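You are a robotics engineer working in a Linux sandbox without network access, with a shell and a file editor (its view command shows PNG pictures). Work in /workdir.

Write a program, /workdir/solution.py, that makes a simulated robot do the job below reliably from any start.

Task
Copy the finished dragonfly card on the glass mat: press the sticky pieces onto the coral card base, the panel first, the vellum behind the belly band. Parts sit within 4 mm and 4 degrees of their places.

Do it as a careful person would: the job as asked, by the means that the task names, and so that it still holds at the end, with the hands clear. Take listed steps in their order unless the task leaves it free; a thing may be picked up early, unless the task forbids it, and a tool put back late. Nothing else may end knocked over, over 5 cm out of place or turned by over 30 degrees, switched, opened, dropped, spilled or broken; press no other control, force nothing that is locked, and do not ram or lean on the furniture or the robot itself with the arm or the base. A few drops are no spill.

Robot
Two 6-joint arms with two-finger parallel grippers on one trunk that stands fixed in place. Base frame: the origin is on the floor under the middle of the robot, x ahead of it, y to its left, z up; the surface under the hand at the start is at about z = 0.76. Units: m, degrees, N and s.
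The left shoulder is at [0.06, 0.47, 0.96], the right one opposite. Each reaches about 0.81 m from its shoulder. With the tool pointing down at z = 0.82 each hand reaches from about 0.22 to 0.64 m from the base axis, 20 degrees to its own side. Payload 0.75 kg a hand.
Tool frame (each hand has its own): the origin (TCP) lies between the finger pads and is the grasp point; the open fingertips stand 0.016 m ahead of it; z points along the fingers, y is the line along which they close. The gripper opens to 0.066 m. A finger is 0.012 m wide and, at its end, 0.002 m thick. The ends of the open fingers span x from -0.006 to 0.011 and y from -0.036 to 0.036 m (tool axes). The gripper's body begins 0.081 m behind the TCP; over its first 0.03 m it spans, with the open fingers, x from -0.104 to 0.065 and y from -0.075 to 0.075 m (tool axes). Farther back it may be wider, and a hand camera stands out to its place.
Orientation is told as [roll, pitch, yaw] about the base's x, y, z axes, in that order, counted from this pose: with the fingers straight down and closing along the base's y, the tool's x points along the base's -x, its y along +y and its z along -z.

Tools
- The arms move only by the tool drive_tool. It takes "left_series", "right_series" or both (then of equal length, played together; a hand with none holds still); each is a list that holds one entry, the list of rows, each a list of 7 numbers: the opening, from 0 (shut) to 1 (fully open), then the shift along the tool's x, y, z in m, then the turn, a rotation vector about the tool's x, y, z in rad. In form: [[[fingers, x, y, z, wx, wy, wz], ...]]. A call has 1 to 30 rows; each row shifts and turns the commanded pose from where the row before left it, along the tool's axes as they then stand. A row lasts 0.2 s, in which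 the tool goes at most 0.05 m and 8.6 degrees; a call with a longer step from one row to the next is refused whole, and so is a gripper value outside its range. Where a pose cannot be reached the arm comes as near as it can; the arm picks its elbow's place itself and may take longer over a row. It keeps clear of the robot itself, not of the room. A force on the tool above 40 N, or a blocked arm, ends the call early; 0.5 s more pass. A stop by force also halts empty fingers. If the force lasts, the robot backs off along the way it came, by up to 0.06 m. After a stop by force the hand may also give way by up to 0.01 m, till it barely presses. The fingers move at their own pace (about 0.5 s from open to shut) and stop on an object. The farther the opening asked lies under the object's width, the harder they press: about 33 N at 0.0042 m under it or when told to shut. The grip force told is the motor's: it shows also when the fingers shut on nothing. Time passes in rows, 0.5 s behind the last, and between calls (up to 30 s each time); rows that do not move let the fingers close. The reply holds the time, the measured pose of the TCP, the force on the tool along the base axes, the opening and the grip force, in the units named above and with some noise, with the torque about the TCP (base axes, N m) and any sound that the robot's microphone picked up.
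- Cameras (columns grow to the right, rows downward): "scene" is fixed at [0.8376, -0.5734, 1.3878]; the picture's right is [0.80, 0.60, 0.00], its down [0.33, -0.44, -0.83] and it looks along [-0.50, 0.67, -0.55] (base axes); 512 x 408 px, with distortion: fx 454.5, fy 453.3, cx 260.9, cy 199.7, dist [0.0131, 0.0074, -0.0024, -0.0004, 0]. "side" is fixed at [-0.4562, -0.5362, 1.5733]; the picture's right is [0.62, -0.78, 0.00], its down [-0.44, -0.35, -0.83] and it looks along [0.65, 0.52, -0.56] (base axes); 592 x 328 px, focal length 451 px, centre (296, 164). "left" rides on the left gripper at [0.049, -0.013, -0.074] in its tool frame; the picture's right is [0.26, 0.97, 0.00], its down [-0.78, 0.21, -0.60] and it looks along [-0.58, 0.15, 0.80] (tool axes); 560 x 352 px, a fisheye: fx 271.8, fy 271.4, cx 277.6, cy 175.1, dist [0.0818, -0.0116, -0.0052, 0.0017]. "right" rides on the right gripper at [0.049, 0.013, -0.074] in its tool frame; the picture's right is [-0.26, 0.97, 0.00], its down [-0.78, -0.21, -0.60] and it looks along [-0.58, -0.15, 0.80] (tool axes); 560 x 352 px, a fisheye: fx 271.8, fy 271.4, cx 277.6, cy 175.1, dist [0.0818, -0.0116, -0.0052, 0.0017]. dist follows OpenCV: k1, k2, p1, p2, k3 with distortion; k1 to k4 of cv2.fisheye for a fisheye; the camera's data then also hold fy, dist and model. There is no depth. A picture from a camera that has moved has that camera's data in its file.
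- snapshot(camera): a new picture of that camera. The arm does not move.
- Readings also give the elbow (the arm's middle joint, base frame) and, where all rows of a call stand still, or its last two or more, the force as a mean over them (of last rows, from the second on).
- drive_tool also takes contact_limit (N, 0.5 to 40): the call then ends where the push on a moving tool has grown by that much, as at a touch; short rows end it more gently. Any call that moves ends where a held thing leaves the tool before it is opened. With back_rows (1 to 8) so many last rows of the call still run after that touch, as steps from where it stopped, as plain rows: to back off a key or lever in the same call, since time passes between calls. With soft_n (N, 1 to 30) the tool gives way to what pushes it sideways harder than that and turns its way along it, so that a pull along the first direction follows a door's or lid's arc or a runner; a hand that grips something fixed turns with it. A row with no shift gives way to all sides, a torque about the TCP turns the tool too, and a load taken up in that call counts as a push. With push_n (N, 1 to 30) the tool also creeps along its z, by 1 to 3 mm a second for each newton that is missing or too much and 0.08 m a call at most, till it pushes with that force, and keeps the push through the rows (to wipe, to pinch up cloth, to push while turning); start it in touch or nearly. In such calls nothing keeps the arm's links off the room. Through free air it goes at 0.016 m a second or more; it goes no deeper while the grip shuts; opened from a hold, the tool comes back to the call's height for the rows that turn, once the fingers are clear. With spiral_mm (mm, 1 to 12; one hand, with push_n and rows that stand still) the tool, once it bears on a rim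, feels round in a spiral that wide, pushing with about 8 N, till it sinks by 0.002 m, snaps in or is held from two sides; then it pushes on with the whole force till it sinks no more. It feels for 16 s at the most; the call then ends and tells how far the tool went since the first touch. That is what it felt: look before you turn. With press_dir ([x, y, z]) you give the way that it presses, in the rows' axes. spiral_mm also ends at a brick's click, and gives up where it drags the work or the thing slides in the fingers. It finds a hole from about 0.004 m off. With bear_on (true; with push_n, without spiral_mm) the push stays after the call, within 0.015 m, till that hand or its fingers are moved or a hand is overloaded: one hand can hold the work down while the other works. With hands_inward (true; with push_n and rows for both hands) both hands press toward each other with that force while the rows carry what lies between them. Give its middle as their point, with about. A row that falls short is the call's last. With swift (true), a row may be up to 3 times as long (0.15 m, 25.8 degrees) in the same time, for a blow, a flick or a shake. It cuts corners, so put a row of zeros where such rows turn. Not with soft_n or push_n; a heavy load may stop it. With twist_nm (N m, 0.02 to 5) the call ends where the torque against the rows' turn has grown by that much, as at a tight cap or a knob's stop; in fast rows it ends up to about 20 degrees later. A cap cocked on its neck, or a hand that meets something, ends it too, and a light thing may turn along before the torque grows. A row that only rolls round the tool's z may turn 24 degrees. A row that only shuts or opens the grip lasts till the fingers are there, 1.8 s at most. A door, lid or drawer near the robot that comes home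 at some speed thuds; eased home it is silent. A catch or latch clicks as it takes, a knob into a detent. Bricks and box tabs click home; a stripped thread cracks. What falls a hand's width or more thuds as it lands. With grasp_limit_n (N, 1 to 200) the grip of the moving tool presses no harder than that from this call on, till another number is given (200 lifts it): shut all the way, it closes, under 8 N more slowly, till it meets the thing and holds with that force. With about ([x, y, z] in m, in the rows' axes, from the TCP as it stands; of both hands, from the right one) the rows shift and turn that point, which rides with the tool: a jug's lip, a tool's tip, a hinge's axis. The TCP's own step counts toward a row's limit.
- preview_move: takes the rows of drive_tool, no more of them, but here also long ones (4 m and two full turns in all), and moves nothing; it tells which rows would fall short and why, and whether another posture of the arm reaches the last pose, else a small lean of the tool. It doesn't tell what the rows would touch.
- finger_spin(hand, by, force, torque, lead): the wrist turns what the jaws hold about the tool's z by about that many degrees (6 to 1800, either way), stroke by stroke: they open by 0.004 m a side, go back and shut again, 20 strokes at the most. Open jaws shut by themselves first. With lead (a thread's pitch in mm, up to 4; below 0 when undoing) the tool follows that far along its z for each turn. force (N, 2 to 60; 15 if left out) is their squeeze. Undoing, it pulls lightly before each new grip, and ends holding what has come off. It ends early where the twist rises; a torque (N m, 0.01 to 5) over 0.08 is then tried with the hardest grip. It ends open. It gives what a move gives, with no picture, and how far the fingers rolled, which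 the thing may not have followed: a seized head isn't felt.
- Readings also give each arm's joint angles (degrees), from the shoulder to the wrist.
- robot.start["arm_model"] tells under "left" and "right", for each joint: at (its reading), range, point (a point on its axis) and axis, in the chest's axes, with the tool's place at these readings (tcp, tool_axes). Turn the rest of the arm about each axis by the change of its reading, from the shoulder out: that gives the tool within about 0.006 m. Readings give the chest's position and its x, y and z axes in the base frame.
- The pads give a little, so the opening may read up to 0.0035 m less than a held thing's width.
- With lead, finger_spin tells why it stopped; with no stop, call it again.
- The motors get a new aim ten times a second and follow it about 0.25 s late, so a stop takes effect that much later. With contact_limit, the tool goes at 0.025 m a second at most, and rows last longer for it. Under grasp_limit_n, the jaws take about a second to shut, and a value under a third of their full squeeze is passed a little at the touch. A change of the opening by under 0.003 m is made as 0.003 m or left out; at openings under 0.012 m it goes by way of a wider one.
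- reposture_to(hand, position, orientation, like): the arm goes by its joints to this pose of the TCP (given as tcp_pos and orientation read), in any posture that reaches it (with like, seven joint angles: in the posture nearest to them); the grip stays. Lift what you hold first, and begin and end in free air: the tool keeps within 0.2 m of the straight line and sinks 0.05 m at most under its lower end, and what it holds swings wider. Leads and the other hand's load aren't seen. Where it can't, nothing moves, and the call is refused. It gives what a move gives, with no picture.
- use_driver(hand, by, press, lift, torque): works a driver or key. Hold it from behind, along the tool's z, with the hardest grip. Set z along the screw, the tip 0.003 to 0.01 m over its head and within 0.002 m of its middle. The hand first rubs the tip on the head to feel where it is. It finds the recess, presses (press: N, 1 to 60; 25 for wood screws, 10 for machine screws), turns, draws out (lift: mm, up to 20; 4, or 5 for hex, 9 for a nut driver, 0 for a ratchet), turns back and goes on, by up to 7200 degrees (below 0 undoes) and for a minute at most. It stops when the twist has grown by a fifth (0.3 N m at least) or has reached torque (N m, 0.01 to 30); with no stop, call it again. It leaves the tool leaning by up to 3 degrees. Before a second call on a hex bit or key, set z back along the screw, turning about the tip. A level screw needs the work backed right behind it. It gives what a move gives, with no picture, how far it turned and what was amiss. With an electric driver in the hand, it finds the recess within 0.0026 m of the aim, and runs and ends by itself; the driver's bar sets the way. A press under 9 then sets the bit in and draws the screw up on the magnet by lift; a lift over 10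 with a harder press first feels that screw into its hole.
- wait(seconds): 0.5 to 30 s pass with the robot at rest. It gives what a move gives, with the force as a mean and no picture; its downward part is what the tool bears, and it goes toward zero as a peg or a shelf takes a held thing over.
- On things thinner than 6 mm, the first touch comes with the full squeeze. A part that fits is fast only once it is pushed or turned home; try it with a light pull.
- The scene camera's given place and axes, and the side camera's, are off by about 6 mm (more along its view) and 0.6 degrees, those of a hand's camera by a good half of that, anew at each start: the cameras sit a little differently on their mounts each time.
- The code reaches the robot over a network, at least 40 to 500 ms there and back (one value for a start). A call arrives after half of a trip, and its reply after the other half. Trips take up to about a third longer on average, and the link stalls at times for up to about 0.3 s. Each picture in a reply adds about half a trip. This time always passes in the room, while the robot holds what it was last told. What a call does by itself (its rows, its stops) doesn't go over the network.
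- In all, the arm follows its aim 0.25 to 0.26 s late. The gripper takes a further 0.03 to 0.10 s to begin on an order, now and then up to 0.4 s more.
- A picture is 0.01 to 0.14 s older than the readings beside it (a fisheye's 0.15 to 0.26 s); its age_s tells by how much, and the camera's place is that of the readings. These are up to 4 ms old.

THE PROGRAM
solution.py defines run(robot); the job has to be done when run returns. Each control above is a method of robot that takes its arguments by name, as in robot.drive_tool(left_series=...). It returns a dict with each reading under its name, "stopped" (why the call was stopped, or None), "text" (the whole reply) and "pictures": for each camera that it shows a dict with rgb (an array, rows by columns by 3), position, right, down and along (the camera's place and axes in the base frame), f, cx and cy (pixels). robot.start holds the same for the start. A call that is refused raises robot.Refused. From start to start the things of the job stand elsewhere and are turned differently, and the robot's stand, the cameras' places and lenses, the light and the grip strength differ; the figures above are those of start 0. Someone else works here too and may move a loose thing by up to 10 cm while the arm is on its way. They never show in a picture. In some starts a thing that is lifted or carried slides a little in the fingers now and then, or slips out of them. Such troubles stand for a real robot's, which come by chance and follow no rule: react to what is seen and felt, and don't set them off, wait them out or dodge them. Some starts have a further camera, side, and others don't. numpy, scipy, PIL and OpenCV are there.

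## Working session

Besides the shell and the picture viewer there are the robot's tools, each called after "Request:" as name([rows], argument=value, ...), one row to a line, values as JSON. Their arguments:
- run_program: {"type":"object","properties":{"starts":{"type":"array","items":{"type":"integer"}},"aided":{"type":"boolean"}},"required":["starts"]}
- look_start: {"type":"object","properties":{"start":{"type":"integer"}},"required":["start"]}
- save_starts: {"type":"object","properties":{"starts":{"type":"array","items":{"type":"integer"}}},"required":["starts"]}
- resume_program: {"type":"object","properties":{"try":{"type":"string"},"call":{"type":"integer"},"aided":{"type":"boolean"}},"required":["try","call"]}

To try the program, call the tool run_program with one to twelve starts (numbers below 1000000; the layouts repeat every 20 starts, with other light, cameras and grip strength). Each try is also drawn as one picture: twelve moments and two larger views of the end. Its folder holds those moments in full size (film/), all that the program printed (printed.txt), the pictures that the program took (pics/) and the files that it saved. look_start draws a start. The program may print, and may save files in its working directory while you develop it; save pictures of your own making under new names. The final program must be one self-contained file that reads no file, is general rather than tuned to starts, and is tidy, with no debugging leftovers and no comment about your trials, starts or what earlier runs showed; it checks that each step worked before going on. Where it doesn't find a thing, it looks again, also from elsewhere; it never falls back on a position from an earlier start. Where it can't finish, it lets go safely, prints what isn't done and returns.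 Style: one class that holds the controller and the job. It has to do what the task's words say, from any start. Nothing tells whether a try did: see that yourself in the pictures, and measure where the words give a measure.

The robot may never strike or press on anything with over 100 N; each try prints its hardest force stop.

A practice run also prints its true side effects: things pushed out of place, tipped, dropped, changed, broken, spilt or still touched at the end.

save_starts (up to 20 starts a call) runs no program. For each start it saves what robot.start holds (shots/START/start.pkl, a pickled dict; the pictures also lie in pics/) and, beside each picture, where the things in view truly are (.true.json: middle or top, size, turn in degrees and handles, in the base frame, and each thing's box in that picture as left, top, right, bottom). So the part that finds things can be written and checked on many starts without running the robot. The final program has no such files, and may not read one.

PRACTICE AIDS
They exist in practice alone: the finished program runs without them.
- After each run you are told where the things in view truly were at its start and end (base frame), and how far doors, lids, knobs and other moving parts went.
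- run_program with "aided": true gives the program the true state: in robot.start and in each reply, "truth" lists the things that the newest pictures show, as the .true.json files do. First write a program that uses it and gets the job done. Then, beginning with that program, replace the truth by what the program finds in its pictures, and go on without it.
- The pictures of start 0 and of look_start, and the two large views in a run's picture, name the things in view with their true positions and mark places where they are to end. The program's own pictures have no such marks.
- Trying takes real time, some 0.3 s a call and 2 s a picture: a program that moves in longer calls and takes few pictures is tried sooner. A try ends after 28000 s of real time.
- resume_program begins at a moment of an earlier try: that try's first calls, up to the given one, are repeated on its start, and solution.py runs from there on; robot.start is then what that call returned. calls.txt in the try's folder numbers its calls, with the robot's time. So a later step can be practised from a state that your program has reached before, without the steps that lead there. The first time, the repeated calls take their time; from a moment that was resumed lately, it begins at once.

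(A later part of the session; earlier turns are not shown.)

View /workdir/v/a.png

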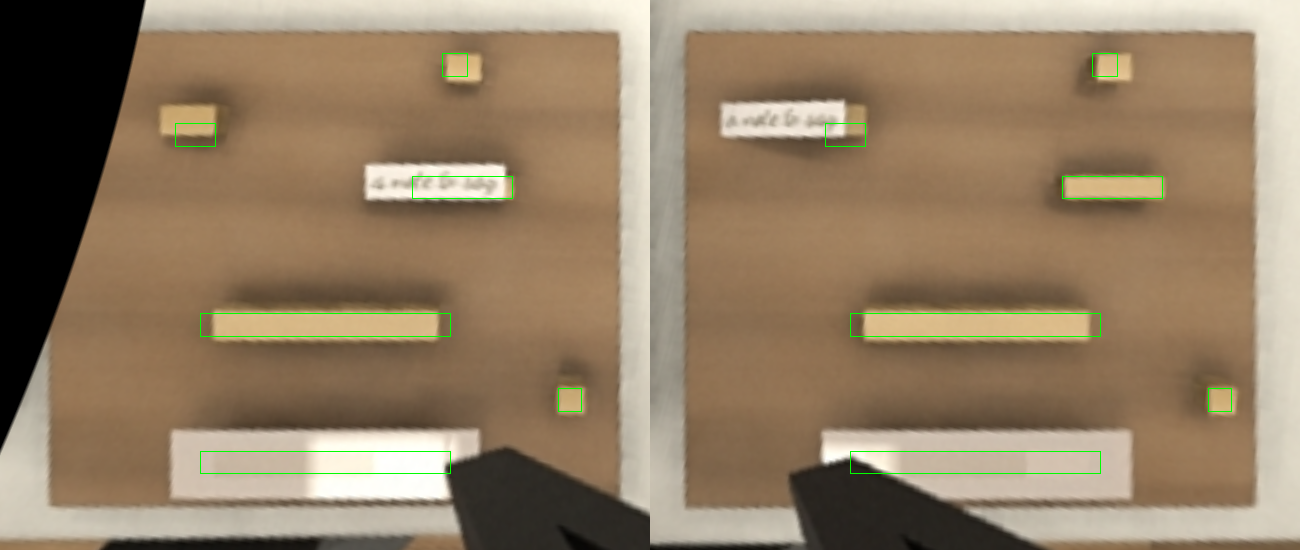

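```bash
cd /workdir && wc -l job.py && sed -n 1,420p job.py
```

```text
1138 job.py
"""Assemble the dragonfly card: the panel goes on with the left hand, the toppers with the right.

The joints read some degrees off and stick, so the hand cameras lead: each picture is fitted to the known
outlines, and one Kalman filter tracks the joints' offsets, the cameras' mounts and the poses of all things.
A thing's frame lies in the middle of its top face, x to the robot's right and y away from it.
A hand's frame has the tool's axes and lies at the corner of the fingertips that leads when the hand leans.
"""
from contextlib import contextmanager, suppress
from itertools import product
from types import SimpleNamespace

import cv2
import numpy as np
from numpy.linalg import inv, norm
from scipy.optimize import lsq_linear
from scipy.spatial.transform import Rotation

MM, DEG = 0.001, np.pi / 180
HANDS = ('left', 'right')
JOINTS = [0, 1, 3, 4, 5, 6]
SHOULDER = np.eye(6)[1]
EASY_RANGE = np.radians([(-100, 100), (-60, 67), (30, 165), (-170, 170), (15, 120), (-172, 172)])
MISS_WEIGHT = np.array([100, 100, 100, 1, 1, 5])
STIFFNESS = np.array([43, 130, 227, 10, 37, 10])
TIP = np.array([-1.7, 0, 15.6]) * MM
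PAD_MIDDLE = 5.1 * MM
FULL_OPENING = 66 * MM
HOUSING = np.array([(-102, -75, -97), (-102, 75, -97)]) * MM

BOARD_TOP, CARD_TOP, POST_TOP, PANEL_TOP = 0.768, 0.778, 0.7818, 0.800
CROSSING, LOOKOUT, PARKED = 0.806, 0.960, 0.990
PANEL_WIDTH, PANEL_THICKNESS, PANEL_OVERHANG = 123 * MM, 2 * MM, 12 * MM
PANEL_TILT = 32 * DEG
PRESS_FORCE, GRIP_FORCE, HOLD_FORCE = 8, 5, 10
TRIES, TIGHTEST, LOOSEST, TOLERANCE = 14, 2.5, 3.6, 4

# Outlines of the die-cuts in tenths of a millimetre, counter-clockwise round their middles.
BUTTERFLY = """-44,124 -70,103 -84,74 -78,46 -54,12 -59,8 -92,11 -109,2 -120,-15 -126,-37 -110,-58 -86,-68
    -70,-67 -46,-52 -40,-53 -34,-63 -36,-85 -32,-101 -13,-119 12,-124 34,-109 42,-90 41,-68 24,-40 32,-36
    74,-44 100,-36 118,-16 126,6 126,25 112,44 80,60 64,60 22,41 18,47 22,78 10,100 -18,120"""
SMALL_DRAGONFLY = """193,136 180,141 142,140 106,123 65,91 29,50 21,49 4,64 -16,60 -22,50 -20,33 -25,26
    -100,32 -143,22 -168,9 -192,-18 -194,-35 -179,-47 -149,-55 -125,-55 -84,-46 -81,-53 -99,-83 -103,-123
    -95,-139 -80,-141 -50,-128 -30,-110 -6,-62 -3,-34 5,-28 12,-34 40,-96 51,-133 60,-141 74,-141 82,-133
    82,-121 70,-105 35,-29 35,-13 44,-13 84,-37 126,-46 181,-38 192,-31 194,-22 173,1 146,14 99,21 38,11
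    32,25 41,31 109,46 149,68 187,109"""
LARGE_DRAGONFLY = """-249,256 -255,228 -253,209 -238,166 -216,130 -252,115 -263,99 -256,88 -238,76 -221,72
    -217,64 -275,43 -293,27 -293,15 -281,2 -250,-15 -212,-25 -176,-27 -173,-34 -180,-49 -172,-57 -150,-59
    -126,-54 -80,-24 -70,-27 -136,-212 -154,-233 -156,-247 -148,-261 -128,-267 -111,-257 -108,-227 -44,-62
    -38,-57 -30,-62 -27,-81 -17,-100 14,-123 34,-120 42,-104 41,-85 48,-81 98,-118 151,-137 173,-138
    211,-128 213,-117 205,-86 209,-82 241,-83 248,-77 243,-63 211,-28 273,-3 293,19 283,47 265,67 231,89
    170,105 87,96 10,71 5,79 23,90 32,105 25,132 11,141 -3,142 -19,135 -30,120 -38,119 -82,198 -126,241
    -153,256 -187,266 -223,267"""

# The pearls on the panel, in mm from its middle.
PEARLS = [(-2.4, -12.7), (23.9, -5.1), (-53.3, 2.2), (-9.2, 23.4), (52, 30.7), (17, 31.9), (-47.8, 52), (-1.1, 76.1)]

# The parts in the order of work, in mm and degrees. colours: mixes of red, green and blue that are higher inside
# the outline than outside; place: the top's middle on the model card; spots: where to press; seat: the post on
# the topper board; grip: x, y and turn; width and depth: of that grip; droop: how far it hangs down when held;
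# overlaps: the patterned parts that it comes to lie on.
PALE_PINK = [(-0.4, 1, 0), (1, -0.7, 0)]
PARTS = {
    'panel': dict(outline=(123, 173), colours=[(1, -1, 0)], thickness=2, place=(0, 0, 2),
                  spots=[(0, 0), (0, 60), (0, -60)]),
    'vellum': dict(outline=(123, 27), colours=PALE_PINK, thickness=0.4, place=(0, -44, 2.5),
                   spots=[(0, 0), (-25, 0), (-50, 0), (25, 0), (50, 0)],
                   seat=(0, -75), grip=(26, 0, 0), width=27, depth=8.5, droop=55),
    'band': dict(outline=(123, 27), colours=[(0.1, -1, 0.6)], thickness=0.7, place=(0, -44, 3.2),
                 spots=[(0, 0), (-40, 0), (40, 0)], seat=(0, -20), grip=(0, 0, 0), width=26.5, depth=3.5),
    'large dragonfly': dict(outline=LARGE_DRAGONFLY, colours=PALE_PINK, thickness=4, place=(-28.5, -28.2, 6.8),
                            spots=[(-3, 5)], seat=(-52, 56), grip=(-4, -4.8, -23.5), width=46.5, depth=5.5,
                            overlaps=['band']),
    'label': dict(outline=(55, 13.5), colours=[(-0.75, 0.5, 0.5), (1.5, -2.5, 1.5)], thickness=2.5,
                  place=(34.2, 48.7, 4.5), spots=[(0, 0)], seat=(55, 35), grip=(0, 0, 0), width=13, depth=4),
    'small dragonfly': dict(outline=SMALL_DRAGONFLY, colours=PALE_PINK, thickness=4, place=(32, 11.9, 6),
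                            spots=[(3, -1)], seat=(52, 84), grip=(2.9, -3.3, 22.5), width=22.5, depth=5),
    'butterfly': dict(outline=BUTTERFLY, colours=PALE_PINK, thickness=4, place=(-30.6, 57.1, 6),
                      spots=[(0, 1)], seat=(98, -50), grip=(-0.3, -0.6, -32), width=18.5, depth=5.5),
}
BASES = {
    'card': dict(outline=(133, 181), colours=[(1, -0.5, 0)]),
    'board': dict(outline=(240, 200), colours=[(0, 0, -1)]),
}

# A finger's silhouette as its camera sees it, in mm (the hand's frame, y counted outward from the pad).
FINGER_EDGES = [((9.85, 2.43, -1.09), (17.24, 17.99, -37.46)),
                ((5.54, 0, -0.1), (0.51, 0, -0.5)),
                ((-0.14, -0.05, -1.04), (-14.8, 4.02, -41.55))]
FINGER_MIDDLE = (4.7, 8, -17.6)
FINGER_SHADOW = [(10.2, 2, 0.3), (10.2, 0, 0.3), (0, 0, -0.1), (-14.8, 4, -41.6), (-29.3, 8, -81.6), (-58.3, 8, -115.6),
                 (-58.3, 90, -115.6), (23.7, 90, -50.6), (23.7, 27, -45.6), (17.2, 18, -37.6)]


def frame(axes, origin):
    return np.vstack([np.column_stack([axes, origin]), [0, 0, 0, 1]])


def rotation(vector):
    return cv2.Rodrigues(np.array(vector, float))[0]


def shift(x=0.0, y=0.0, z=0.0):
    return frame(np.eye(3), [x, y, z])


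def turn(x=0.0, y=0.0, z=0.0):
    return frame(rotation([x, y, z]), [0, 0, 0])


def step_of(pose):
    """A pose as shift and rotation vector."""
    return np.r_[pose[:3, 3], Rotation.from_matrix(pose[:3, :3]).as_rotvec()]


def pose_of(step):
    return frame(rotation(step[3:]), step[:3])


def gap(start, goal):
    """The shift and the turn, along the base's axes, from one pose to another."""
    return np.r_[goal[:3, 3] - start[:3, 3], step_of(goal @ inv(start))[3:]]


def carry(pose, points):
    return points @ pose[:3, :3].T + pose[:3, 3]


def unit(vectors):
    return vectors / (norm(vectors, axis=-1, keepdims=True) + 1e-12)


def level(x, y, z):
    """The frame of a thing that lies square to the robot."""
    return shift(x, y, z) @ turn(z=-90 * DEG)


def levelled(pose):
    return shift(*pose[:3, 3]) @ turn(z=np.arctan2(pose[1, 0], pose[0, 0]))


def leaning(hand, angle=30 * DEG):
    """A hand in the frame of what it touches: the fingers close along y and the wrist leans to its own side."""
    return turn(z=np.pi * (hand == 'left')) @ turn(y=np.pi + angle)


def spread(slide, lift, tilt, spin):
    """The doubt about a flat thing's pose, from millimetres and degrees."""
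    return np.array([slide * MM, slide * MM, lift * MM, tilt * DEG, tilt * DEG, spin * DEG])


def eased(count):
    parts = np.linspace(0, 1, count + 1)[1:]
    return parts ** 2 * (3 - 2 * parts)


class CardMaker:
    """A step that goes wrong raises InterruptedError and is tried afresh; a RuntimeError ends the job."""

    def __init__(self, robot):
        self.robot = robot
        self.now = robot.start
        self.arms = {hand: self.make_arm(hand) for hand in HANDS}
        self.things = {}
        self.slots = {}
        self.doubt = np.zeros((0, 0))
        for hand in HANDS:
            self.add_unknown((hand, 'joints'), np.array([1, 1, 1, 3, 3, 3]) * DEG)
            self.add_unknown((hand, 'camera'), np.r_[3 * MM, 3 * MM, 6 * MM, [0.4 * DEG] * 3])
        for name, facts in {**BASES, **PARTS}.items():
            self.add_thing(name, **facts)
        self.add_unknown('fingers', np.zeros(6))
        self.allowance = shift(x=-0.9 * MM)

    # ---------------------------------------------------------------- kinematics

    def make_arm(self, hand):
        model = self.now['arm_model'][hand]
        chest = np.array(self.now['chest position'])
        picture = self.now['pictures'][hand]
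        camera_axes = Rotation.from_matrix(np.transpose([picture['right'], picture['down'], picture['along']]))
        tool_axes = Rotation.from_matrix(np.transpose(model['tool_axes']))
        return SimpleNamespace(
            at=np.radians(model['at'])[JOINTS], limits=np.radians(model['range'])[JOINTS],
            points=np.array(model['point'])[JOINTS] + chest, axes=unit(np.array(model['axis'])[JOINTS]),
            tip=frame(tool_axes.as_matrix(), model['tcp'] + chest) @ shift(*TIP),
            mount=inv(self.reading(hand)) @ frame(camera_axes.as_matrix(), picture['position']), aligned=False,
            offsets=np.zeros(6), aim=self.reading(hand), grip=1.0,
            slack=np.radians([[0, -0.95, -0.55, 0, 0, 0], [0.15, 1.05, 0.33, 0, 0, 0]]).T,
            slack_doubt=np.array([np.diag([0.5, width]) ** 2 for width in (0.1, 0.4, 0.15, 0, 0, 0)]) * DEG ** 2)

    def reading(self, hand):
        axes = Rotation.from_euler('xyz', self.now[hand + '_orientation'], degrees=True).as_matrix() * [-1, 1, -1]
        return frame(axes, self.now[hand + '_tcp_pos']) @ shift(*TIP)

    def forward(self, hand, angles):
        """The hand's pose at these joint angles, and its Jacobian."""
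        arm = self.arms[hand]
        pose, points, axes = np.eye(4), [], []
        for point, axis, angle in zip(arm.points, arm.axes, angles - arm.at):
            points.append(carry(pose, point))
            axes.append(pose[:3, :3] @ axis)
            swing = rotation(axis * angle)
            pose = pose @ frame(swing, point - swing @ point)
        pose = pose @ arm.tip
        return pose, np.hstack([np.cross(axes, pose[:3, 3] - points), axes]).T

    def angles(self, hand):
        """The joint readings, sharpened by the finer reading of the tool's pose."""
        angles = np.radians(self.now[hand + '_joint angles'])[JOINTS]
        pose, jacobian = self.forward(hand, angles)
        weight = np.repeat([7.0, 1.2], 3)
        system = np.vstack([jacobian * weight[:, None], np.eye(6)])
        target = np.r_[gap(pose, self.reading(hand)) * weight, np.zeros(6)]
        return angles + np.linalg.lstsq(system, target, rcond=None)[0]

    def stance(self, hand, angles=None):
        """The hand's true pose and Jacobian at these readings or the present ones, as far as pictures have shown."""
        return self.forward(hand, (self.angles(hand) if angles is None else angles) + self.arms[hand].offsets)

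    def inverse(self, hand, goal, angles=None):
        """The readings that bring the hand nearest to a pose; at the end of a joint's range it tilts."""
        angles = np.clip(self.angles(hand) if angles is None else angles, *EASY_RANGE.T)
        for _ in range(40):
            pose, jacobian = self.stance(hand, angles)
            bounds = np.clip(EASY_RANGE.T - angles, -0.2, 0.2)
            change = lsq_linear(jacobian * MISS_WEIGHT[:, None], gap(pose, goal) * MISS_WEIGHT, bounds, 'bvls').x
            angles = angles + change
            if np.abs(change).max() < 1e-4:
                break
        return angles

    def posture_for(self, hand, goal):
        """The same from the present readings, unless the wrist gets nearer when it is unwound first."""
        present = self.angles(hand)
        unwound = np.r_[present[:3], 0, 50 * DEG, present[3] + present[5]]
        postures = [self.inverse(hand, goal, seed) for seed in (present, unwound)]
        kept, fresh = (norm(gap(self.stance(hand, angles)[0], goal) * MISS_WEIGHT) for angles in postures)
        return postures[int(fresh < kept - 3 * DEG)]

    def nearest(self, hand, goal):
        return self.stance(hand, self.posture_for(hand, goal))[0]

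    # ---------------------------------------------------------------- motion

    def command(self, hand, aims, **options):
        arm, rows = self.arms[hand], []
        for aim in aims:
            step = step_of(shift(*TIP) @ inv(arm.aim) @ aim @ shift(*-TIP))
            count = int(max(1, np.ceil(norm(step[:3]) / 0.048), np.ceil(norm(step[3:]) / 0.145)))
            step /= count
            rows += [[arm.grip, *rotation(step[3:] * i).T @ step[:3], *step[3:]] for i in range(count)]
            arm.aim = aim
        for first in range(0, len(rows), 30):
            series = [np.array(rows[first:first + 30]).tolist()]
            self.now = self.robot.drive_tool(**{hand + '_series': series}, **options)
            if self.now['stopped']:
                arm.aim = self.forward(hand, self.aim_for(hand, self.angles(hand), 0))[0]
                arm.slack_doubt[:, 0, 0] += (0.5 * DEG) ** 2
                raise InterruptedError(self.now['stopped'])

    def load_on(self, hand, angles):
        """The shoulder's sag and friction grow with the arm's reach."""
        reach = norm(self.forward(hand, angles)[1][:2, 0])
        return 1 + SHOULDER * (reach - 0.55) / 0.7

    def aim_for(self, hand, angles, way):
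        """A joint rests short of its aim by a sag, and by its friction in the way that it went."""
        arm = self.arms[hand]
        aim = angles + (arm.slack[:, 0] + way * arm.slack[:, 1]) * self.load_on(hand, angles)
        return np.clip(aim, arm.limits[:, 0] + DEG, arm.limits[:, 1] - DEG)

    def follow(self, hand, path, free=True):
        """Lead the joints through a list of readings. In free air they are left relaxed, so that they don't creep."""
        start = mark = self.angles(hand)
        aims, way, run = [], np.zeros(6), np.zeros(6)
        for angles in path:
            moves = np.abs(angles - mark) > 0.03 * DEG
            turned = moves & (np.sign(angles - mark) != way)
            way = np.where(turned, np.sign(angles - mark), way)
            run = np.where(turned, 0, run) + moves * np.abs(angles - mark)
            mark = np.where(moves, angles, mark)
            aims.append(self.aim_for(hand, angles, way))
        aims += [aims[-1]] * 2
        rest = [self.aim_for(hand, path[-1], 0)] * free
        self.command(hand, [self.forward(hand, aim)[0] for aim in aims + rest])
        if free:
            self.learn_slack(hand, aims[-1], self.angles(hand) - start, way, run)

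    def learn_slack(self, hand, aimed, moved, way, run):
        arm, angles = self.arms[hand], self.angles(hand)
        drift = 0.04 * DEG + 0.015 * norm(moved[1:3]) + 0.004 * norm(moved)
        for joint, seen in enumerate((aimed - angles) / self.load_on(hand, angles)):
            sticky = arm.slack[joint, 1] > 0
            crept = run[joint] == 0 and abs(moved[joint]) > 0.2 * DEG
            row = np.array([1, np.sign(moved[joint]) if crept else way[joint]])
            doubt = arm.slack_doubt[joint] + np.diag([1, 0.1 * sticky]) * drift ** 2
            if sticky and run[joint] > 0 and moved[joint] * way[joint] < 0.03 * DEG and abs(moved[joint]) < 0.2 * DEG:
                arm.slack[joint] += np.array([way[joint], 0.5]) * np.clip(run[joint], 0.1 * DEG, 0.2 * DEG) / 2
            elif run[joint] > 0 or crept or not sticky:
                limit = 0.15 * DEG + 0.5 * abs(moved[joint]) if sticky else 2 * DEG
                gain = doubt @ row / (row @ doubt @ row + ((0.08 if sticky else 0.25) * DEG) ** 2)
                arm.slack[joint] += gain * np.clip(seen - row @ arm.slack[joint], -limit, limit)
                doubt = doubt - np.outer(gain, row @ doubt)
            arm.slack[joint] = np.clip(arm.slack[joint], np.radians([-4, 0.02 * sticky]), np.radians([4, 2.5]))
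            arm.slack_doubt[joint] = doubt

    def glide(self, hand, end, pace=30 * MM):
        """Turn each joint evenly, so that the hand goes by about pace a row."""
        start = self.angles(hand)
        count = int(np.abs(end - start).max() * 0.55 / pace) + 2
        self.follow(hand, start + np.outer(eased(count), end - start))

    def trace(self, hand, poses):
        path = [self.angles(hand)]
        for pose in poses:
            path.append(self.inverse(hand, pose, path[-1]))
        self.follow(hand, path[1:])

    def line(self, hand, goal, pace=15 * MM):
        """Go straight, turning as even turns of the joints would; a long way arches where the housing hangs low."""
        start, end = self.angles(hand), self.posture_for(hand, goal)
        first, last = self.stance(hand)[0], self.stance(hand, end)[0]
        if norm(gap(last, goal)[:3]) > 10 * MM:
            raise InterruptedError(f'the {hand} hand cannot reach there')
        way, path = gap(first, last)[:3], []
        room = max(0, norm(way) - 0.08)
        for part in eased(int(max(norm(way), np.abs(end - start).max() * 0.15) / pace) + 2):
            angles = start + (end - start) * part
            pose = frame(self.stance(hand, angles)[0][:3, :3], first[:3, 3] + way * part)
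            arch = np.clip(POST_TOP + 12 * MM - carry(pose, HOUSING)[:, 2].min(), 0, room * part * (1 - part))
            path.append(self.inverse(hand, shift(z=arch) @ pose, angles))
        self.follow(hand, path)

    def cross(self, hand, goal, pace=20 * MM):
        """Go to a pose by a way that clears all that lies on the table."""
        start = self.stance(hand)[0]
        if start[2, 3] < CROSSING - 3 * MM:
            self.rise(hand, CROSSING - start[2, 3])
        self.line(hand, shift(z=max(0, CROSSING - goal[2, 3])) @ goal, pace)
        if goal[2, 3] < CROSSING - 3 * MM:
            self.line(hand, goal, 6 * MM)

    def settle(self, hand, goal, within=1):
        """Trim the hand's pose in free air to so many millimetres and degrees; gives the shift that remains."""
        goal = self.nearest(hand, goal)
        for _ in range(6):
            miss = gap(self.stance(hand)[0], goal)
            if norm(miss[:3]) < within * MM and norm(miss[3:]) < within * DEG:
                break
            self.line(hand, goal, 4 * MM)
        return norm(gap(self.stance(hand)[0], goal)[:3])

    def rise(self, hand, height, pace=4 * MM):
        self.glide(hand, self.angles(hand) + SHOULDER * height / self.stance(hand)[1][2, 1], pace)

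    def alight(self, hand, goal):
        """Come down on a pose: the other joints are trimmed first, and the shoulder alone does the last bit."""
        stalls = 2
        for step in range(14):
            angles, end, miss = self.angles(hand), self.inverse(hand, goal), gap(goal, self.stance(hand)[0])
            if norm(miss[:2]) > 15 * MM or np.abs(end - angles).max() > 25 * DEG:
                raise InterruptedError(f'the {hand} hand did not come over its goal')
            height, near = miss[2], miss[2] < 2 * MM
            if height < 0.5 * MM or stalls == 0:
                return
            end[3:] = np.where(np.abs(end - angles)[3:] < 0.7 * DEG, angles[3:], end[3:])
            pose, jacobian = self.stance(hand, end)
            end[:3] += np.linalg.solve(jacobian[:3, :3], gap(pose, goal)[:3])
            astray = (np.abs(end - angles) * np.maximum(norm(jacobian[:3], axis=0), 0.1) > 0.6 * MM) & (SHOULDER == 0)
            if astray.any() and step < 5 and not near:
                end += SHOULDER * min(height, 5 * MM) / jacobian[2, 1]
                self.glide(hand, np.where(astray | (SHOULDER == 1), end, angles), 3 * MM)
            else:
                self.rise(hand, -height if near else -0.65 * height, 3 * MM)
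                stalls -= near and (self.angles(hand) - angles)[1] < 0.03 * DEG

    def bear_down(self, hand, force):
        """Bend each joint's spring by its share of a downward force at the fingertips; gives the way back."""
        angles, jacobian = self.angles(hand), self.stance(hand)[1]
        bend = -force * jacobian[2] / STIFFNESS - SHOULDER * 2 * MM / jacobian[2, 1]
        self.follow(hand, angles + np.outer([0.1, 0.3, 0.6, 1], bend), free=False)
        return angles + np.outer([1, 0.6, 0.3, 0], bend)

    @contextmanager
    def bearing_down(self, hand, force):
        way_back = self.bear_down(hand, force)
        yield
        self.follow(hand, way_back, free=False)
        self.rise(hand, 12 * MM)

    def set_grip(self, hand, opening, force=200):
        arm = self.arms[hand]
        arm.grip = float(np.clip(opening / FULL_OPENING, 0, 1))
        self.command(hand, [arm.aim], grasp_limit_n=force)
        return self.now[hand + '_gripper_width']

    def open_wide(self, hand):
        if self.arms[hand].grip < 1:
            self.set_grip(hand, FULL_OPENING)

    def reposture(self, hand, goal):
        """Go to a pose by the robot's own move, after which its commanded pose is known exactly."""
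        tool = goal @ shift(*-TIP)
        orientation = Rotation.from_matrix(tool[:3, :3] * [-1, 1, -1]).as_euler('xyz', degrees=True)
        like = np.insert(np.degrees(self.inverse(hand, goal)), 2, 0)
        self.now = self.robot.reposture_to(hand=hand, position=tool[:3, 3].tolist(),
                                           orientation=orientation.tolist(), like=like.tolist())
        self.arms[hand].aim = goal

    # ---------------------------------------------------------------- what is known of hands and things

    def add_unknown(self, name, doubt):
        self.slots[name] = slice(len(self.doubt), len(self.doubt) + 6)
        self.doubt = np.pad(self.doubt, (0, 6))
        self.loosen(name, doubt)

    def loosen(self, name, doubt):
        slot = self.slots[name]
        self.doubt[slot, slot] += np.diag(np.square(doubt))
```

```bash
cd /workdir && sed -n 420,800p job.py
```

```text
    def add_thing(self, name, outline, colours, thickness=0, place=(0, 0, 0), spots=(), seat=(0, 0), grip=(0, 0, 0),
                  width=0, depth=0, droop=0, overlaps=()):
        if isinstance(outline, str):
            corners = np.array([pair.split(',') for pair in outline.split()], float) * MM / 10
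        else:
            corners = np.array([(1, 1), (-1, 1), (-1, -1), (1, -1)]) * outline * MM / 2
        ring = np.vstack([corners, corners[:1]])
        along = np.r_[0, np.cumsum(norm(np.diff(ring, axis=0), axis=1))]
        marks = np.linspace(0, along[-1], 150, endpoint=False) + along[-1] / 300
        before, points, after = (np.column_stack([np.interp(marks + lead, along, ring[:, 0]),
                                                  np.interp(marks + lead, along, ring[:, 1]), 0 * marks])
                                 for lead in (-0.6 * MM, 0, 0.6 * MM))
        smooth = norm(after - before, axis=1) > 1.1 * MM
        tangents = unit(after - before)[smooth]
        self.things[name] = SimpleNamespace(
            name=name, corners=corners, colours=np.float32(colours), points=points[smooth], tangents=tangents,
            normals=np.cross(tangents, [0, 0, 1]), sides=tangents[:, :2] ** 2,
            thickness=thickness * MM, place=shift(*np.array(place) * MM),
            spots=[shift(x * MM, y * MM) for x, y in spots],
            seat=shift(seat[0] * MM, seat[1] * MM, POST_TOP - BOARD_TOP + thickness * MM),
            grip=shift(grip[0] * MM, grip[1] * MM) @ turn(z=grip[2] * DEG), width=width * MM, depth=depth * MM,
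            droop=droop * MM, overlaps=overlaps, reach=6 if width else 13, pose=np.eye(4), holder=None, taken_at=None,
            astray=False)
        self.add_unknown(name, np.zeros(6))

    def put(self, name, pose, doubt, holder=None):
        """Start afresh on a thing's pose, which counts from its holder's hand or from the base."""
        slot = self.slots[name]
        self.doubt[slot, :] = self.doubt[:, slot] = 0
        self.loosen(name, doubt)
        self.things[name].pose, self.things[name].holder = pose, holder

    def where(self, name):
        thing = self.things[name]
        return self.stance(thing.holder)[0] @ thing.pose if thing.holder else thing.pose

    def place_of(self, name):
        return self.where('card') @ self.things[name].place

    def laid_flat(self, name):
        """A part's pose, made level and brought to the height of its place."""
        pose = levelled(self.where(name))
        return shift(z=self.place_of(name)[2, 3] - pose[2, 3]) @ pose

    def over_card(self, name):
        middle = (inv(self.where('card')) @ self.where(name))[:2, 3]
        return np.all(np.abs(middle) < self.things['card'].corners[0] + 12 * MM)

    def in_place(self, name, within):
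        """Whether a part lies within so many millimetres and degrees of its place."""
        miss = step_of(inv(self.place_of(name)) @ self.where(name))
        return norm(miss[:2]) < within * MM and abs(miss[5]) < within * DEG

    def correct(self, change):
        for hand, arm in self.arms.items():
            arm.offsets = arm.offsets + change[self.slots[hand, 'joints']]
            arm.mount = arm.mount @ pose_of(change[self.slots[hand, 'camera']])
        for name, thing in self.things.items():
            thing.pose = thing.pose @ pose_of(change[self.slots[name]])

    # ---------------------------------------------------------------- seeing

    def snap(self, hand):
        return self.make_view(hand, self.robot.snapshot(camera=hand)['pictures'][hand])

    def make_view(self, hand, picture):
        """A picture with the arms' readings, a mask of what the fingers leave clear, and its shadows lifted."""
        view = SimpleNamespace(hand=hand, lens=picture, rgb=picture['rgb'].astype(np.float32),
                               angles={h: self.angles(h) for h in HANDS}, opening=self.now[hand + '_gripper_width'])
        hidden = np.zeros(view.rgb.shape[:2], np.uint8)
        corners = np.array(FINGER_SHADOW) * MM + [0, view.opening / 2, 0]
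        ring = np.linspace(corners, np.roll(corners, -1, axis=0), 8, axis=1).reshape(-1, 3)
        for side in ([1, 1, 1], [1, -1, 1]):
            pixels = self.project(view, carry(inv(self.arms[hand].mount), ring * side))
            cv2.fillPoly(hidden, [np.int32(pixels + 0.5)], 1)
        view.clear = np.float32(1 - cv2.dilate(hidden, np.ones((5, 5))))
        light, share = (cv2.GaussianBlur(image, (0, 0), 8) for image in (view.rgb.max(axis=2) * view.clear, view.clear))
        view.even = view.rgb * (150 / (light / (share + 1e-3) + 12))[..., None]
        self.loosen((hand, 'joints'), np.array([0.03, 0.03, 0.03, 0.1, 0.1, 0.1]) * DEG)
        return view

    def without(self, view, *names):
        """The same view, with what these things cover left out."""
        clear = view.clear.copy()
        for thing in (self.things[name] for name in names):
            pixels = self.project(view, carry(inv(self.camera(view)) @ self.seen_at(view, thing), thing.points))
            cv2.fillPoly(clear, [np.int32(pixels + 0.5)], 0)
            cv2.polylines(clear, [np.int32(pixels + 0.5)], True, 0, 3)
        return SimpleNamespace(**{**vars(view), 'clear': clear})

    def camera(self, view):
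        return self.stance(view.hand, view.angles[view.hand])[0] @ self.arms[view.hand].mount

    def seen_at(self, view, thing):
        return self.stance(thing.holder, view.angles[thing.holder])[0] @ thing.pose if thing.holder else thing.pose

    @staticmethod
    def project(view, points):
        """Pixels of points that are given in the fisheye camera's frame."""
        lens = view.lens
        radius = norm(points[..., :2], axis=-1) + 1e-12
        angle = np.minimum(np.arctan2(radius, points[..., 2]), 1.3)
        scale = angle * np.polyval([*lens['dist'][::-1], 1], angle ** 2) / radius
        return points[..., :2] * scale[..., None] * [lens['f'], lens['fy']] + [lens['cx'], lens['cy']]

    @staticmethod
    def sample(image, pixels):
        pixels = pixels.astype(np.float32)
        return cv2.remap(image, pixels[..., 0], pixels[..., 1], cv2.INTER_LINEAR)

    @staticmethod
    def mixes(thing):
        """A thing that has gone astray may lie on any ground, so all its colour mixes are tried."""
        return thing.colours if thing.astray else thing.colours[:1]

    def find_edges(self, view, thing, reach):
        """Across each point of the outline, the steepest fall in the thing's colour within reach."""
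        pose = inv(self.camera(view)) @ self.seen_at(view, thing)
        pixels, ahead, outward = (self.project(view, carry(pose, thing.points + 1e-4 * lead))
                                  for lead in (0, thing.tangents, thing.normals))
        ahead = unit(ahead - pixels)
        across = ahead[:, ::-1] * [-1, 1]
        across *= np.sign(np.sum(across * (outward - pixels), axis=1, keepdims=True))
        offsets = np.arange(-reach - 1.5, reach + 1.6, 0.5)
        probes = pixels[:, None] + offsets[:, None] * across[:, None]
        colours = sum(self.sample(view.even, probes + side * ahead[:, None]) for side in (-1, 0, 1)) / 3
        profile = colours @ self.mixes(thing).T
        free = self.sample(view.clear, probes) > 0.99
        if thing.holder and thing.droop:
            free[thing.points[:, 0] < 0] = False
        fall = np.where(free[:, :-4] & free[:, 4:], (profile[:, :-4] - profile[:, 4:]).max(axis=2), np.nan)
        offsets = offsets[2:-2]
        best = np.nan_to_num(fall * np.exp(-0.5 * (offsets / (reach + 1)) ** 2))[:, 1:-1].argmax(axis=1) + 1
        before, peak, after = (fall[np.arange(len(best)), best + i] for i in (-1, 0, 1))
        bulge = 2 * peak - before - after
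        found = (peak > 4) & (bulge > 1e-3) & (np.abs(before - after) < 2 * bulge)
        if found.any():
            found &= peak > 0.25 * np.median(peak[found])
        miss = offsets[best][found] + 0.25 * (after - before)[found] / bulge[found]
        return SimpleNamespace(thing=thing, points=thing.points, sides=thing.sides, found=found, miss=miss,
                               across=across[found], pixels=pixels[found] + miss[:, None] * across[found],
                               in_view=np.isfinite(fall[:, len(offsets) // 2]))

    def find_pearls(self, view, thing, reach):
        """The brightest speck within reach of each pearl on the panel; it counts as ten points of an edge each way."""
        points = np.pad(np.array(PEARLS) * MM, ((0, 0), (0, 1)))
        expected = self.project(view, carry(inv(self.camera(view)) @ self.seen_at(view, thing), points))
        green = cv2.GaussianBlur(view.even[..., 1], (0, 0), 1)
        ring = cv2.circle(np.zeros((13, 13), np.uint8), (6, 6), 6, 1)
        specks = green * view.clear * (green - cv2.dilate(green, ring) > 6)
        steps = np.arange(-reach, reach + 0.1, 0.2)
        probes = np.float32(expected[:, None] + np.dstack(np.meshgrid(steps, steps)).reshape(-1, 2))
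        light = cv2.remap(green, probes, None, cv2.INTER_CUBIC) * (self.sample(specks, probes) > 0)
        pixels = probes[np.arange(len(points)), light.argmax(axis=1)]
        which, across = np.repeat(np.arange(len(points)), 20), np.tile(np.eye(2), (10 * len(points), 1))
        found, in_view = (light.max(axis=1) > 0)[which], self.sample(view.clear, expected[None])[0, which] > 0.99
        return SimpleNamespace(thing=thing, points=points[which], sides=across, found=found,
                               miss=norm(pixels - expected, axis=1)[which][found], across=across[found],
                               pixels=pixels[which][found], in_view=in_view)

    def edge_equations(self, view, edges):
        """How far the found edges lie from the expected ones, and how that hangs on each unknown."""
        camera, pose = self.camera(view), self.seen_at(view, edges.thing)
        points = carry(pose, edges.points[edges.found])
        miss, *nudged = (np.sum((edges.pixels - self.project(view, carry(inv(camera), points + nudge)))
                                * edges.across, axis=1) for nudge in np.vstack([np.zeros(3), 1e-5 * np.eye(3)]))
        slope = (miss - np.array(nudged)).T / 1e-5

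        def about(origin, axes):
            return np.hstack([slope @ axes, np.cross(points - origin[:3, 3], slope) @ axes])

        rows = np.zeros((len(points), len(self.doubt)))
        rows[:, self.slots[edges.thing.name]] += about(pose, pose[:3, :3])
        rows[:, self.slots[view.hand, 'camera']] -= about(camera, camera[:3, :3])
        for hand, sign in ((view.hand, -1), (edges.thing.holder, 1)):
            if hand:
                tool, jacobian = self.stance(hand, view.angles[hand])
                rows[:, self.slots[hand, 'joints']] += sign * about(tool, np.eye(3)) @ jacobian
        return rows, miss

    @staticmethod
    def support(edges, whole):
        """The share of the visible outline that the picture bears out, along the worse of the thing's two axes.

        Unless the whole pose is asked for, an axis whose edges are out of sight is left out.
        """
        hits = np.zeros(len(edges.points))
        hits[edges.found] = np.abs(edges.miss) < 0.9
        seen, least = edges.in_view @ edges.sides, np.maximum(0.2 * edges.sides.sum(axis=0), 6)
        shares = hits @ edges.sides / np.maximum(seen, least)
        return shares[whole | (seen >= least)].min(initial=shares.max())

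    def shows_pattern(self, view, thing):
        """Lattice and lettering tell the band and the label from plain strips, and brightness from the mat's grid."""
        inside = thing.points * np.array([[(0.8, 0.6, 0)], [(0.8, 0.3, 0)], [(0.8, 0, 0)]])
        pixels = self.project(view, carry(inv(self.camera(view)) @ self.seen_at(view, thing), inside))
        clear, light = self.sample(view.clear, pixels) > 0.99, view.rgb.max(axis=2)
        shades, lights = (self.sample(image, pixels)[clear] for image in (view.even[..., 1], light))
        return (clear.any() and np.ptp(np.percentile(shades, [10, 90])) > 13
                and np.median(lights) > 0.2 * np.percentile(light, 95))

    def fit(self, view, thing, reach=6, share=0.55, whole=False):
        """Fit hands and things to one outline (an iterated Kalman step); undone if the outline isn't there."""
        # The right camera sees the panel over the card, against which its edges hardly show.
        find = self.find_pearls if (view.hand, thing.name) == ('right', 'panel') else self.find_edges
        arms = [(arm, arm.offsets, arm.mount) for arm in self.arms.values()]
        poses = [(other, other.pose) for other in self.things.values()]
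        total = np.zeros(len(self.doubt))
        for span in [r for r in (20, 13, 9, 6, 4, 3, 2, 2) if r <= reach]:
            edges = find(view, thing, span)
            for _ in range(3):
                rows, miss = self.edge_equations(view, edges)
                pull = self.doubt @ (rows.T / (1 + (miss / (0.3 * span)) ** 2) / 0.8 ** 2)
                system = np.eye(len(total)) + pull @ rows
                change = np.linalg.solve(system, pull @ (miss + rows @ total)) - total
                self.correct(change)
                total += change
        patterned = thing.name not in ('band', 'label') or self.shows_pattern(view, thing)
        if patterned and self.support(find(view, thing, 2), whole) >= share:
            self.doubt = np.linalg.solve(system, self.doubt)
            self.doubt = (self.doubt + self.doubt.T) / 2
            return True
        for arm, offsets, mount in arms:
            arm.offsets, arm.mount = offsets, mount
        for other, pose in poses:
            other.pose = pose
        return False

    def search(self, view, thing, mix, plane, span, swing):
        """Slide and turn the outline over a plane; the three poses at which the picture's edges suit it best."""
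        radius = norm(thing.corners, axis=1).max()
        grain = np.clip(radius / 45, 0.6 * MM, 2 * MM)
        size = int(radius / grain) + 2
        xs, ys = (np.arange(-n, n + 1) * grain for n in (np.array(span) / grain).astype(int) + size)
        grid = carry(plane, np.stack([*np.meshgrid(xs, ys), np.zeros((len(ys), len(xs)))], axis=-1))
        pixels = self.project(view, carry(inv(self.camera(view)), grid))
        # The card is told from the panel, which is much like it, by the teal platform round it.
        image = np.minimum(view.even @ [1, -0.85, 0], 0) if thing.name == 'card' else view.even @ mix
        image = cv2.GaussianBlur(self.sample(np.float32(image), pixels), (0, 0), 1.2)
        clear = np.uint8(self.sample(view.clear, pixels) > 0.99)
        slope = np.dstack(np.gradient(image)[::-1]) * cv2.erode(clear, np.ones((5, 5)))[..., None]
        slope /= norm(slope, axis=2, keepdims=True) + 3
        yaws, scores = np.linspace(-swing, swing, 2 * int(swing * radius / grain / 2.5) + 3), []
        for yaw in yaws:
            cells = np.round(carry(turn(z=yaw), thing.points) / grain).astype(int) + size
            stencil = np.zeros((2 * size + 1, 2 * size + 1, 2), np.float32)
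            np.add.at(stencil, (cells[:, 1], cells[:, 0]), -carry(turn(z=yaw), thing.normals)[:, :2] / len(cells))
            scores.append(cv2.matchTemplate(np.float32(slope), stencil, cv2.TM_CCORR))
        turns, scores, poses = yaws[np.argmax(scores, axis=0)], np.max(scores, axis=0), []
        for _ in range(3):
            column, row = cv2.minMaxLoc(scores)[3]
            poses.append(plane @ shift(xs[column + size], ys[row + size]) @ turn(z=turns[row, column]))
            cv2.circle(scores, (column, row), 10, -1, cv2.FILLED)
        return poses

    def discover(self, view, name, planes, span, swing, doubt):
        """Search planes for a thing and fit it, a clear match before a fair one; if none fits, all stays as it was."""
        thing = self.things[name]
        known = thing.pose, self.doubt.copy()
        finds = [self.search(view, thing, mix, plane, span, swing) for mix, plane in product(self.mixes(thing), planes)]
        poses = [pose for rank in zip(*finds) for pose in rank]
        for share, pose in product((0.95, 0.85, self.fair_share(thing)), poses):
            self.put(name, inv(self.stance(thing.holder)[0]) @ pose if thing.holder else pose, doubt, thing.holder)
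            if self.fit(view, thing, thing.reach, share, whole=not thing.holder):
                return True
        thing.pose, self.doubt = known
        return False

    @staticmethod
    def fair_share(thing):
        """Less is asked of a held thing, which the fingers hide."""
        return 0.45 if thing.holder else 0.65

    def align_camera(self, view):
        """Find how the hand's camera sits by the outline of the hand's own fingers before something bright."""
        arm, points, tangents, normals = self.arms[view.hand], [], [], []
        for side in ([1, 1, 1], [1, -1, 1]):
            for start, end in np.array(FINGER_EDGES) * MM:
                line = np.linspace(start, end, int(norm(end - start) / (2.2 * MM)) + 4)
                points.append((line + [0, view.opening / 2, 0]) * side)
                tangents.append(np.tile(unit(end - start), (len(line), 1)) * side)
                normals.append(unit(line - np.array(FINGER_MIDDLE) * MM) * side)
        fingers = SimpleNamespace(name='fingers', colours=np.float32([(-1, 0, 0)]), points=np.vstack(points),
                                  tangents=np.vstack(tangents), normals=np.vstack(normals),
                                  pose=np.eye(4), holder=view.hand, droop=0, astray=False)
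        fingers.sides = np.repeat(np.eye(2), len(fingers.points) // 2, axis=0)
        bare = SimpleNamespace(**{**vars(view), 'even': view.rgb, 'clear': np.ones_like(view.clear)})
        image = cv2.GaussianBlur(np.log(view.rgb.max(axis=2) + 10), (0, 0), 1.5)
        steps = np.arange(-10, 10.1, 1) * MM
        shifts = np.stack(np.meshgrid(steps, steps, 1.8 * steps), axis=-1).reshape(-1, 1, 3)
        inside, outside = (self.sample(image, self.project(view, carry(inv(arm.mount), fingers.points + lead) - shifts))
                           for lead in (-1.5 * MM * fingers.normals, 1.5 * MM * fingers.normals))
        best = shifts[np.tanh(2 * (outside - inside)).sum(axis=1).argmax(), 0]
        # What earlier pictures have tied to the mount moves along with it.
        slot = self.slots[view.hand, 'camera']
        ties = self.doubt[:, slot][:, :3]
        change = ties @ np.linalg.solve(ties[slot][:3], best)
        self.correct(change)
        arm.aligned = self.fit(bare, fingers, 9, 0.55, whole=True)
        if not arm.aligned:
            self.correct(-change)
        return arm.aligned

    # ---------------------------------------------------------------- finding things

    def held(self):
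        return [name for name, thing in self.things.items() if thing.holder]

    def lost(self, name):
        thing = self.things[name]
        return self.now[thing.holder + '_gripper_width'] < max(thing.width - 3 * MM, 0.5 * MM)

    def lookouts(self, hand, y):
        """Views from above, beginning at this place across the table, each with the spot that it looks at."""
        side = 1 if hand == 'left' else -1
        for x, aside in ((0.39, 0), (0.39, 0.1), (0.39, -0.1), (0.45, 0.03), (0.33, -0.03), (0.39, 0.2), (0.39, -0.2)):
            spot = x, side * np.clip(side * y + aside, -0.12, 0.5)
            self.cross(hand, level(spot[0], spot[1] + side * 0.03, LOOKOUT) @ leaning(hand))
            yield self.without(self.snap(hand), *self.held()), spot

    def survey(self, hand, name, y, height, *apart):
        """Find one of the big flat things anew."""
        for view, spot in self.lookouts(hand, y):
            if self.discover(self.without(view, *apart), name, [level(*spot, height)], (0.18, 0.12), 35 * DEG,
                             spread(10, 0.1, 0.05, 3)):
                if self.arms[hand].aligned:
                    return
                self.cross(hand, shift(z=45 * MM) @ self.where(name) @ leaning(hand))
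                if self.align_camera(self.snap(hand)):
                    return self.survey(hand, name, self.where(name)[1, 3], height, *apart)
        raise RuntimeError(f'the {name} is not to be seen')

    def find_card(self):
        self.survey('right', 'card', self.where('card')[1, 3], CARD_TOP)

    def find_board(self):
        self.survey('right', 'board', self.where('card')[1, 3] - 0.24, BOARD_TOP)

    def see_card(self, view, reach=6):
        """The card has a little play on its platform, so it is fitted anew in each view of it."""
        view = self.without(view, *self.held())
        self.loosen('card', spread(0.7, 0, 0, 0.2))
        if self.fit(view, self.things['card'], reach):
            return True
        self.loosen('card', spread(4, 0, 0, 1))
        return self.fit(view, self.things['card'], 20, 0.8, whole=True)

    def see(self, view, name):
        """Fit a part that lies where it is expected, or near by."""
        thing = self.things[name]
        view = self.without(view, *thing.overlaps)
        span, swing, tilt = {'right': (0.01, 10, 0.5), 'left': (0.045, 20, 2), None: (0.03, 40, 2)}[thing.holder]
        self.loosen(name, spread(1.5, 0.3, 0.2, 1.5))
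        return (self.fit(view, thing, thing.reach, self.fair_share(thing), whole=not thing.holder)
                or self.discover(view, name, [self.where(name)], (span, span), swing * DEG,
                                 spread(2, 0.7 * tilt, tilt, 3)))

    def look_at(self, name):
        """Look at a part from close by, and at the card too if it lies there."""
        thing = self.things[name]
        above = shift(z=35 * MM) @ levelled(thing.pose) @ turn(z=step_of(thing.grip)[5] / 2)
        self.cross('right', above @ leaning('right'))
        self.open_wide('right')
        view = self.snap('right')
        if self.over_card(name) and not self.see_card(view):
            on_card = inv(self.where('card')) @ thing.pose
            self.find_card()
            self.put(name, self.where('card') @ on_card, spread(2, 1, 1, 2))
            raise InterruptedError('the card was not where it had been')
        return self.see(view, name)

    def look_at_seat(self, name):
        self.put(name, self.where('board') @ self.things[name].seat, spread(1.5, 0.3, 0.1, 1.5))
        return self.look_at(name)

    def find_topper(self, name):
        """Look where it was left, then on its post wherever the board now stands, then all over the table."""
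        thing = self.things[name]
        if thing.taken_at is None:
            if self.look_at_seat(name):
```

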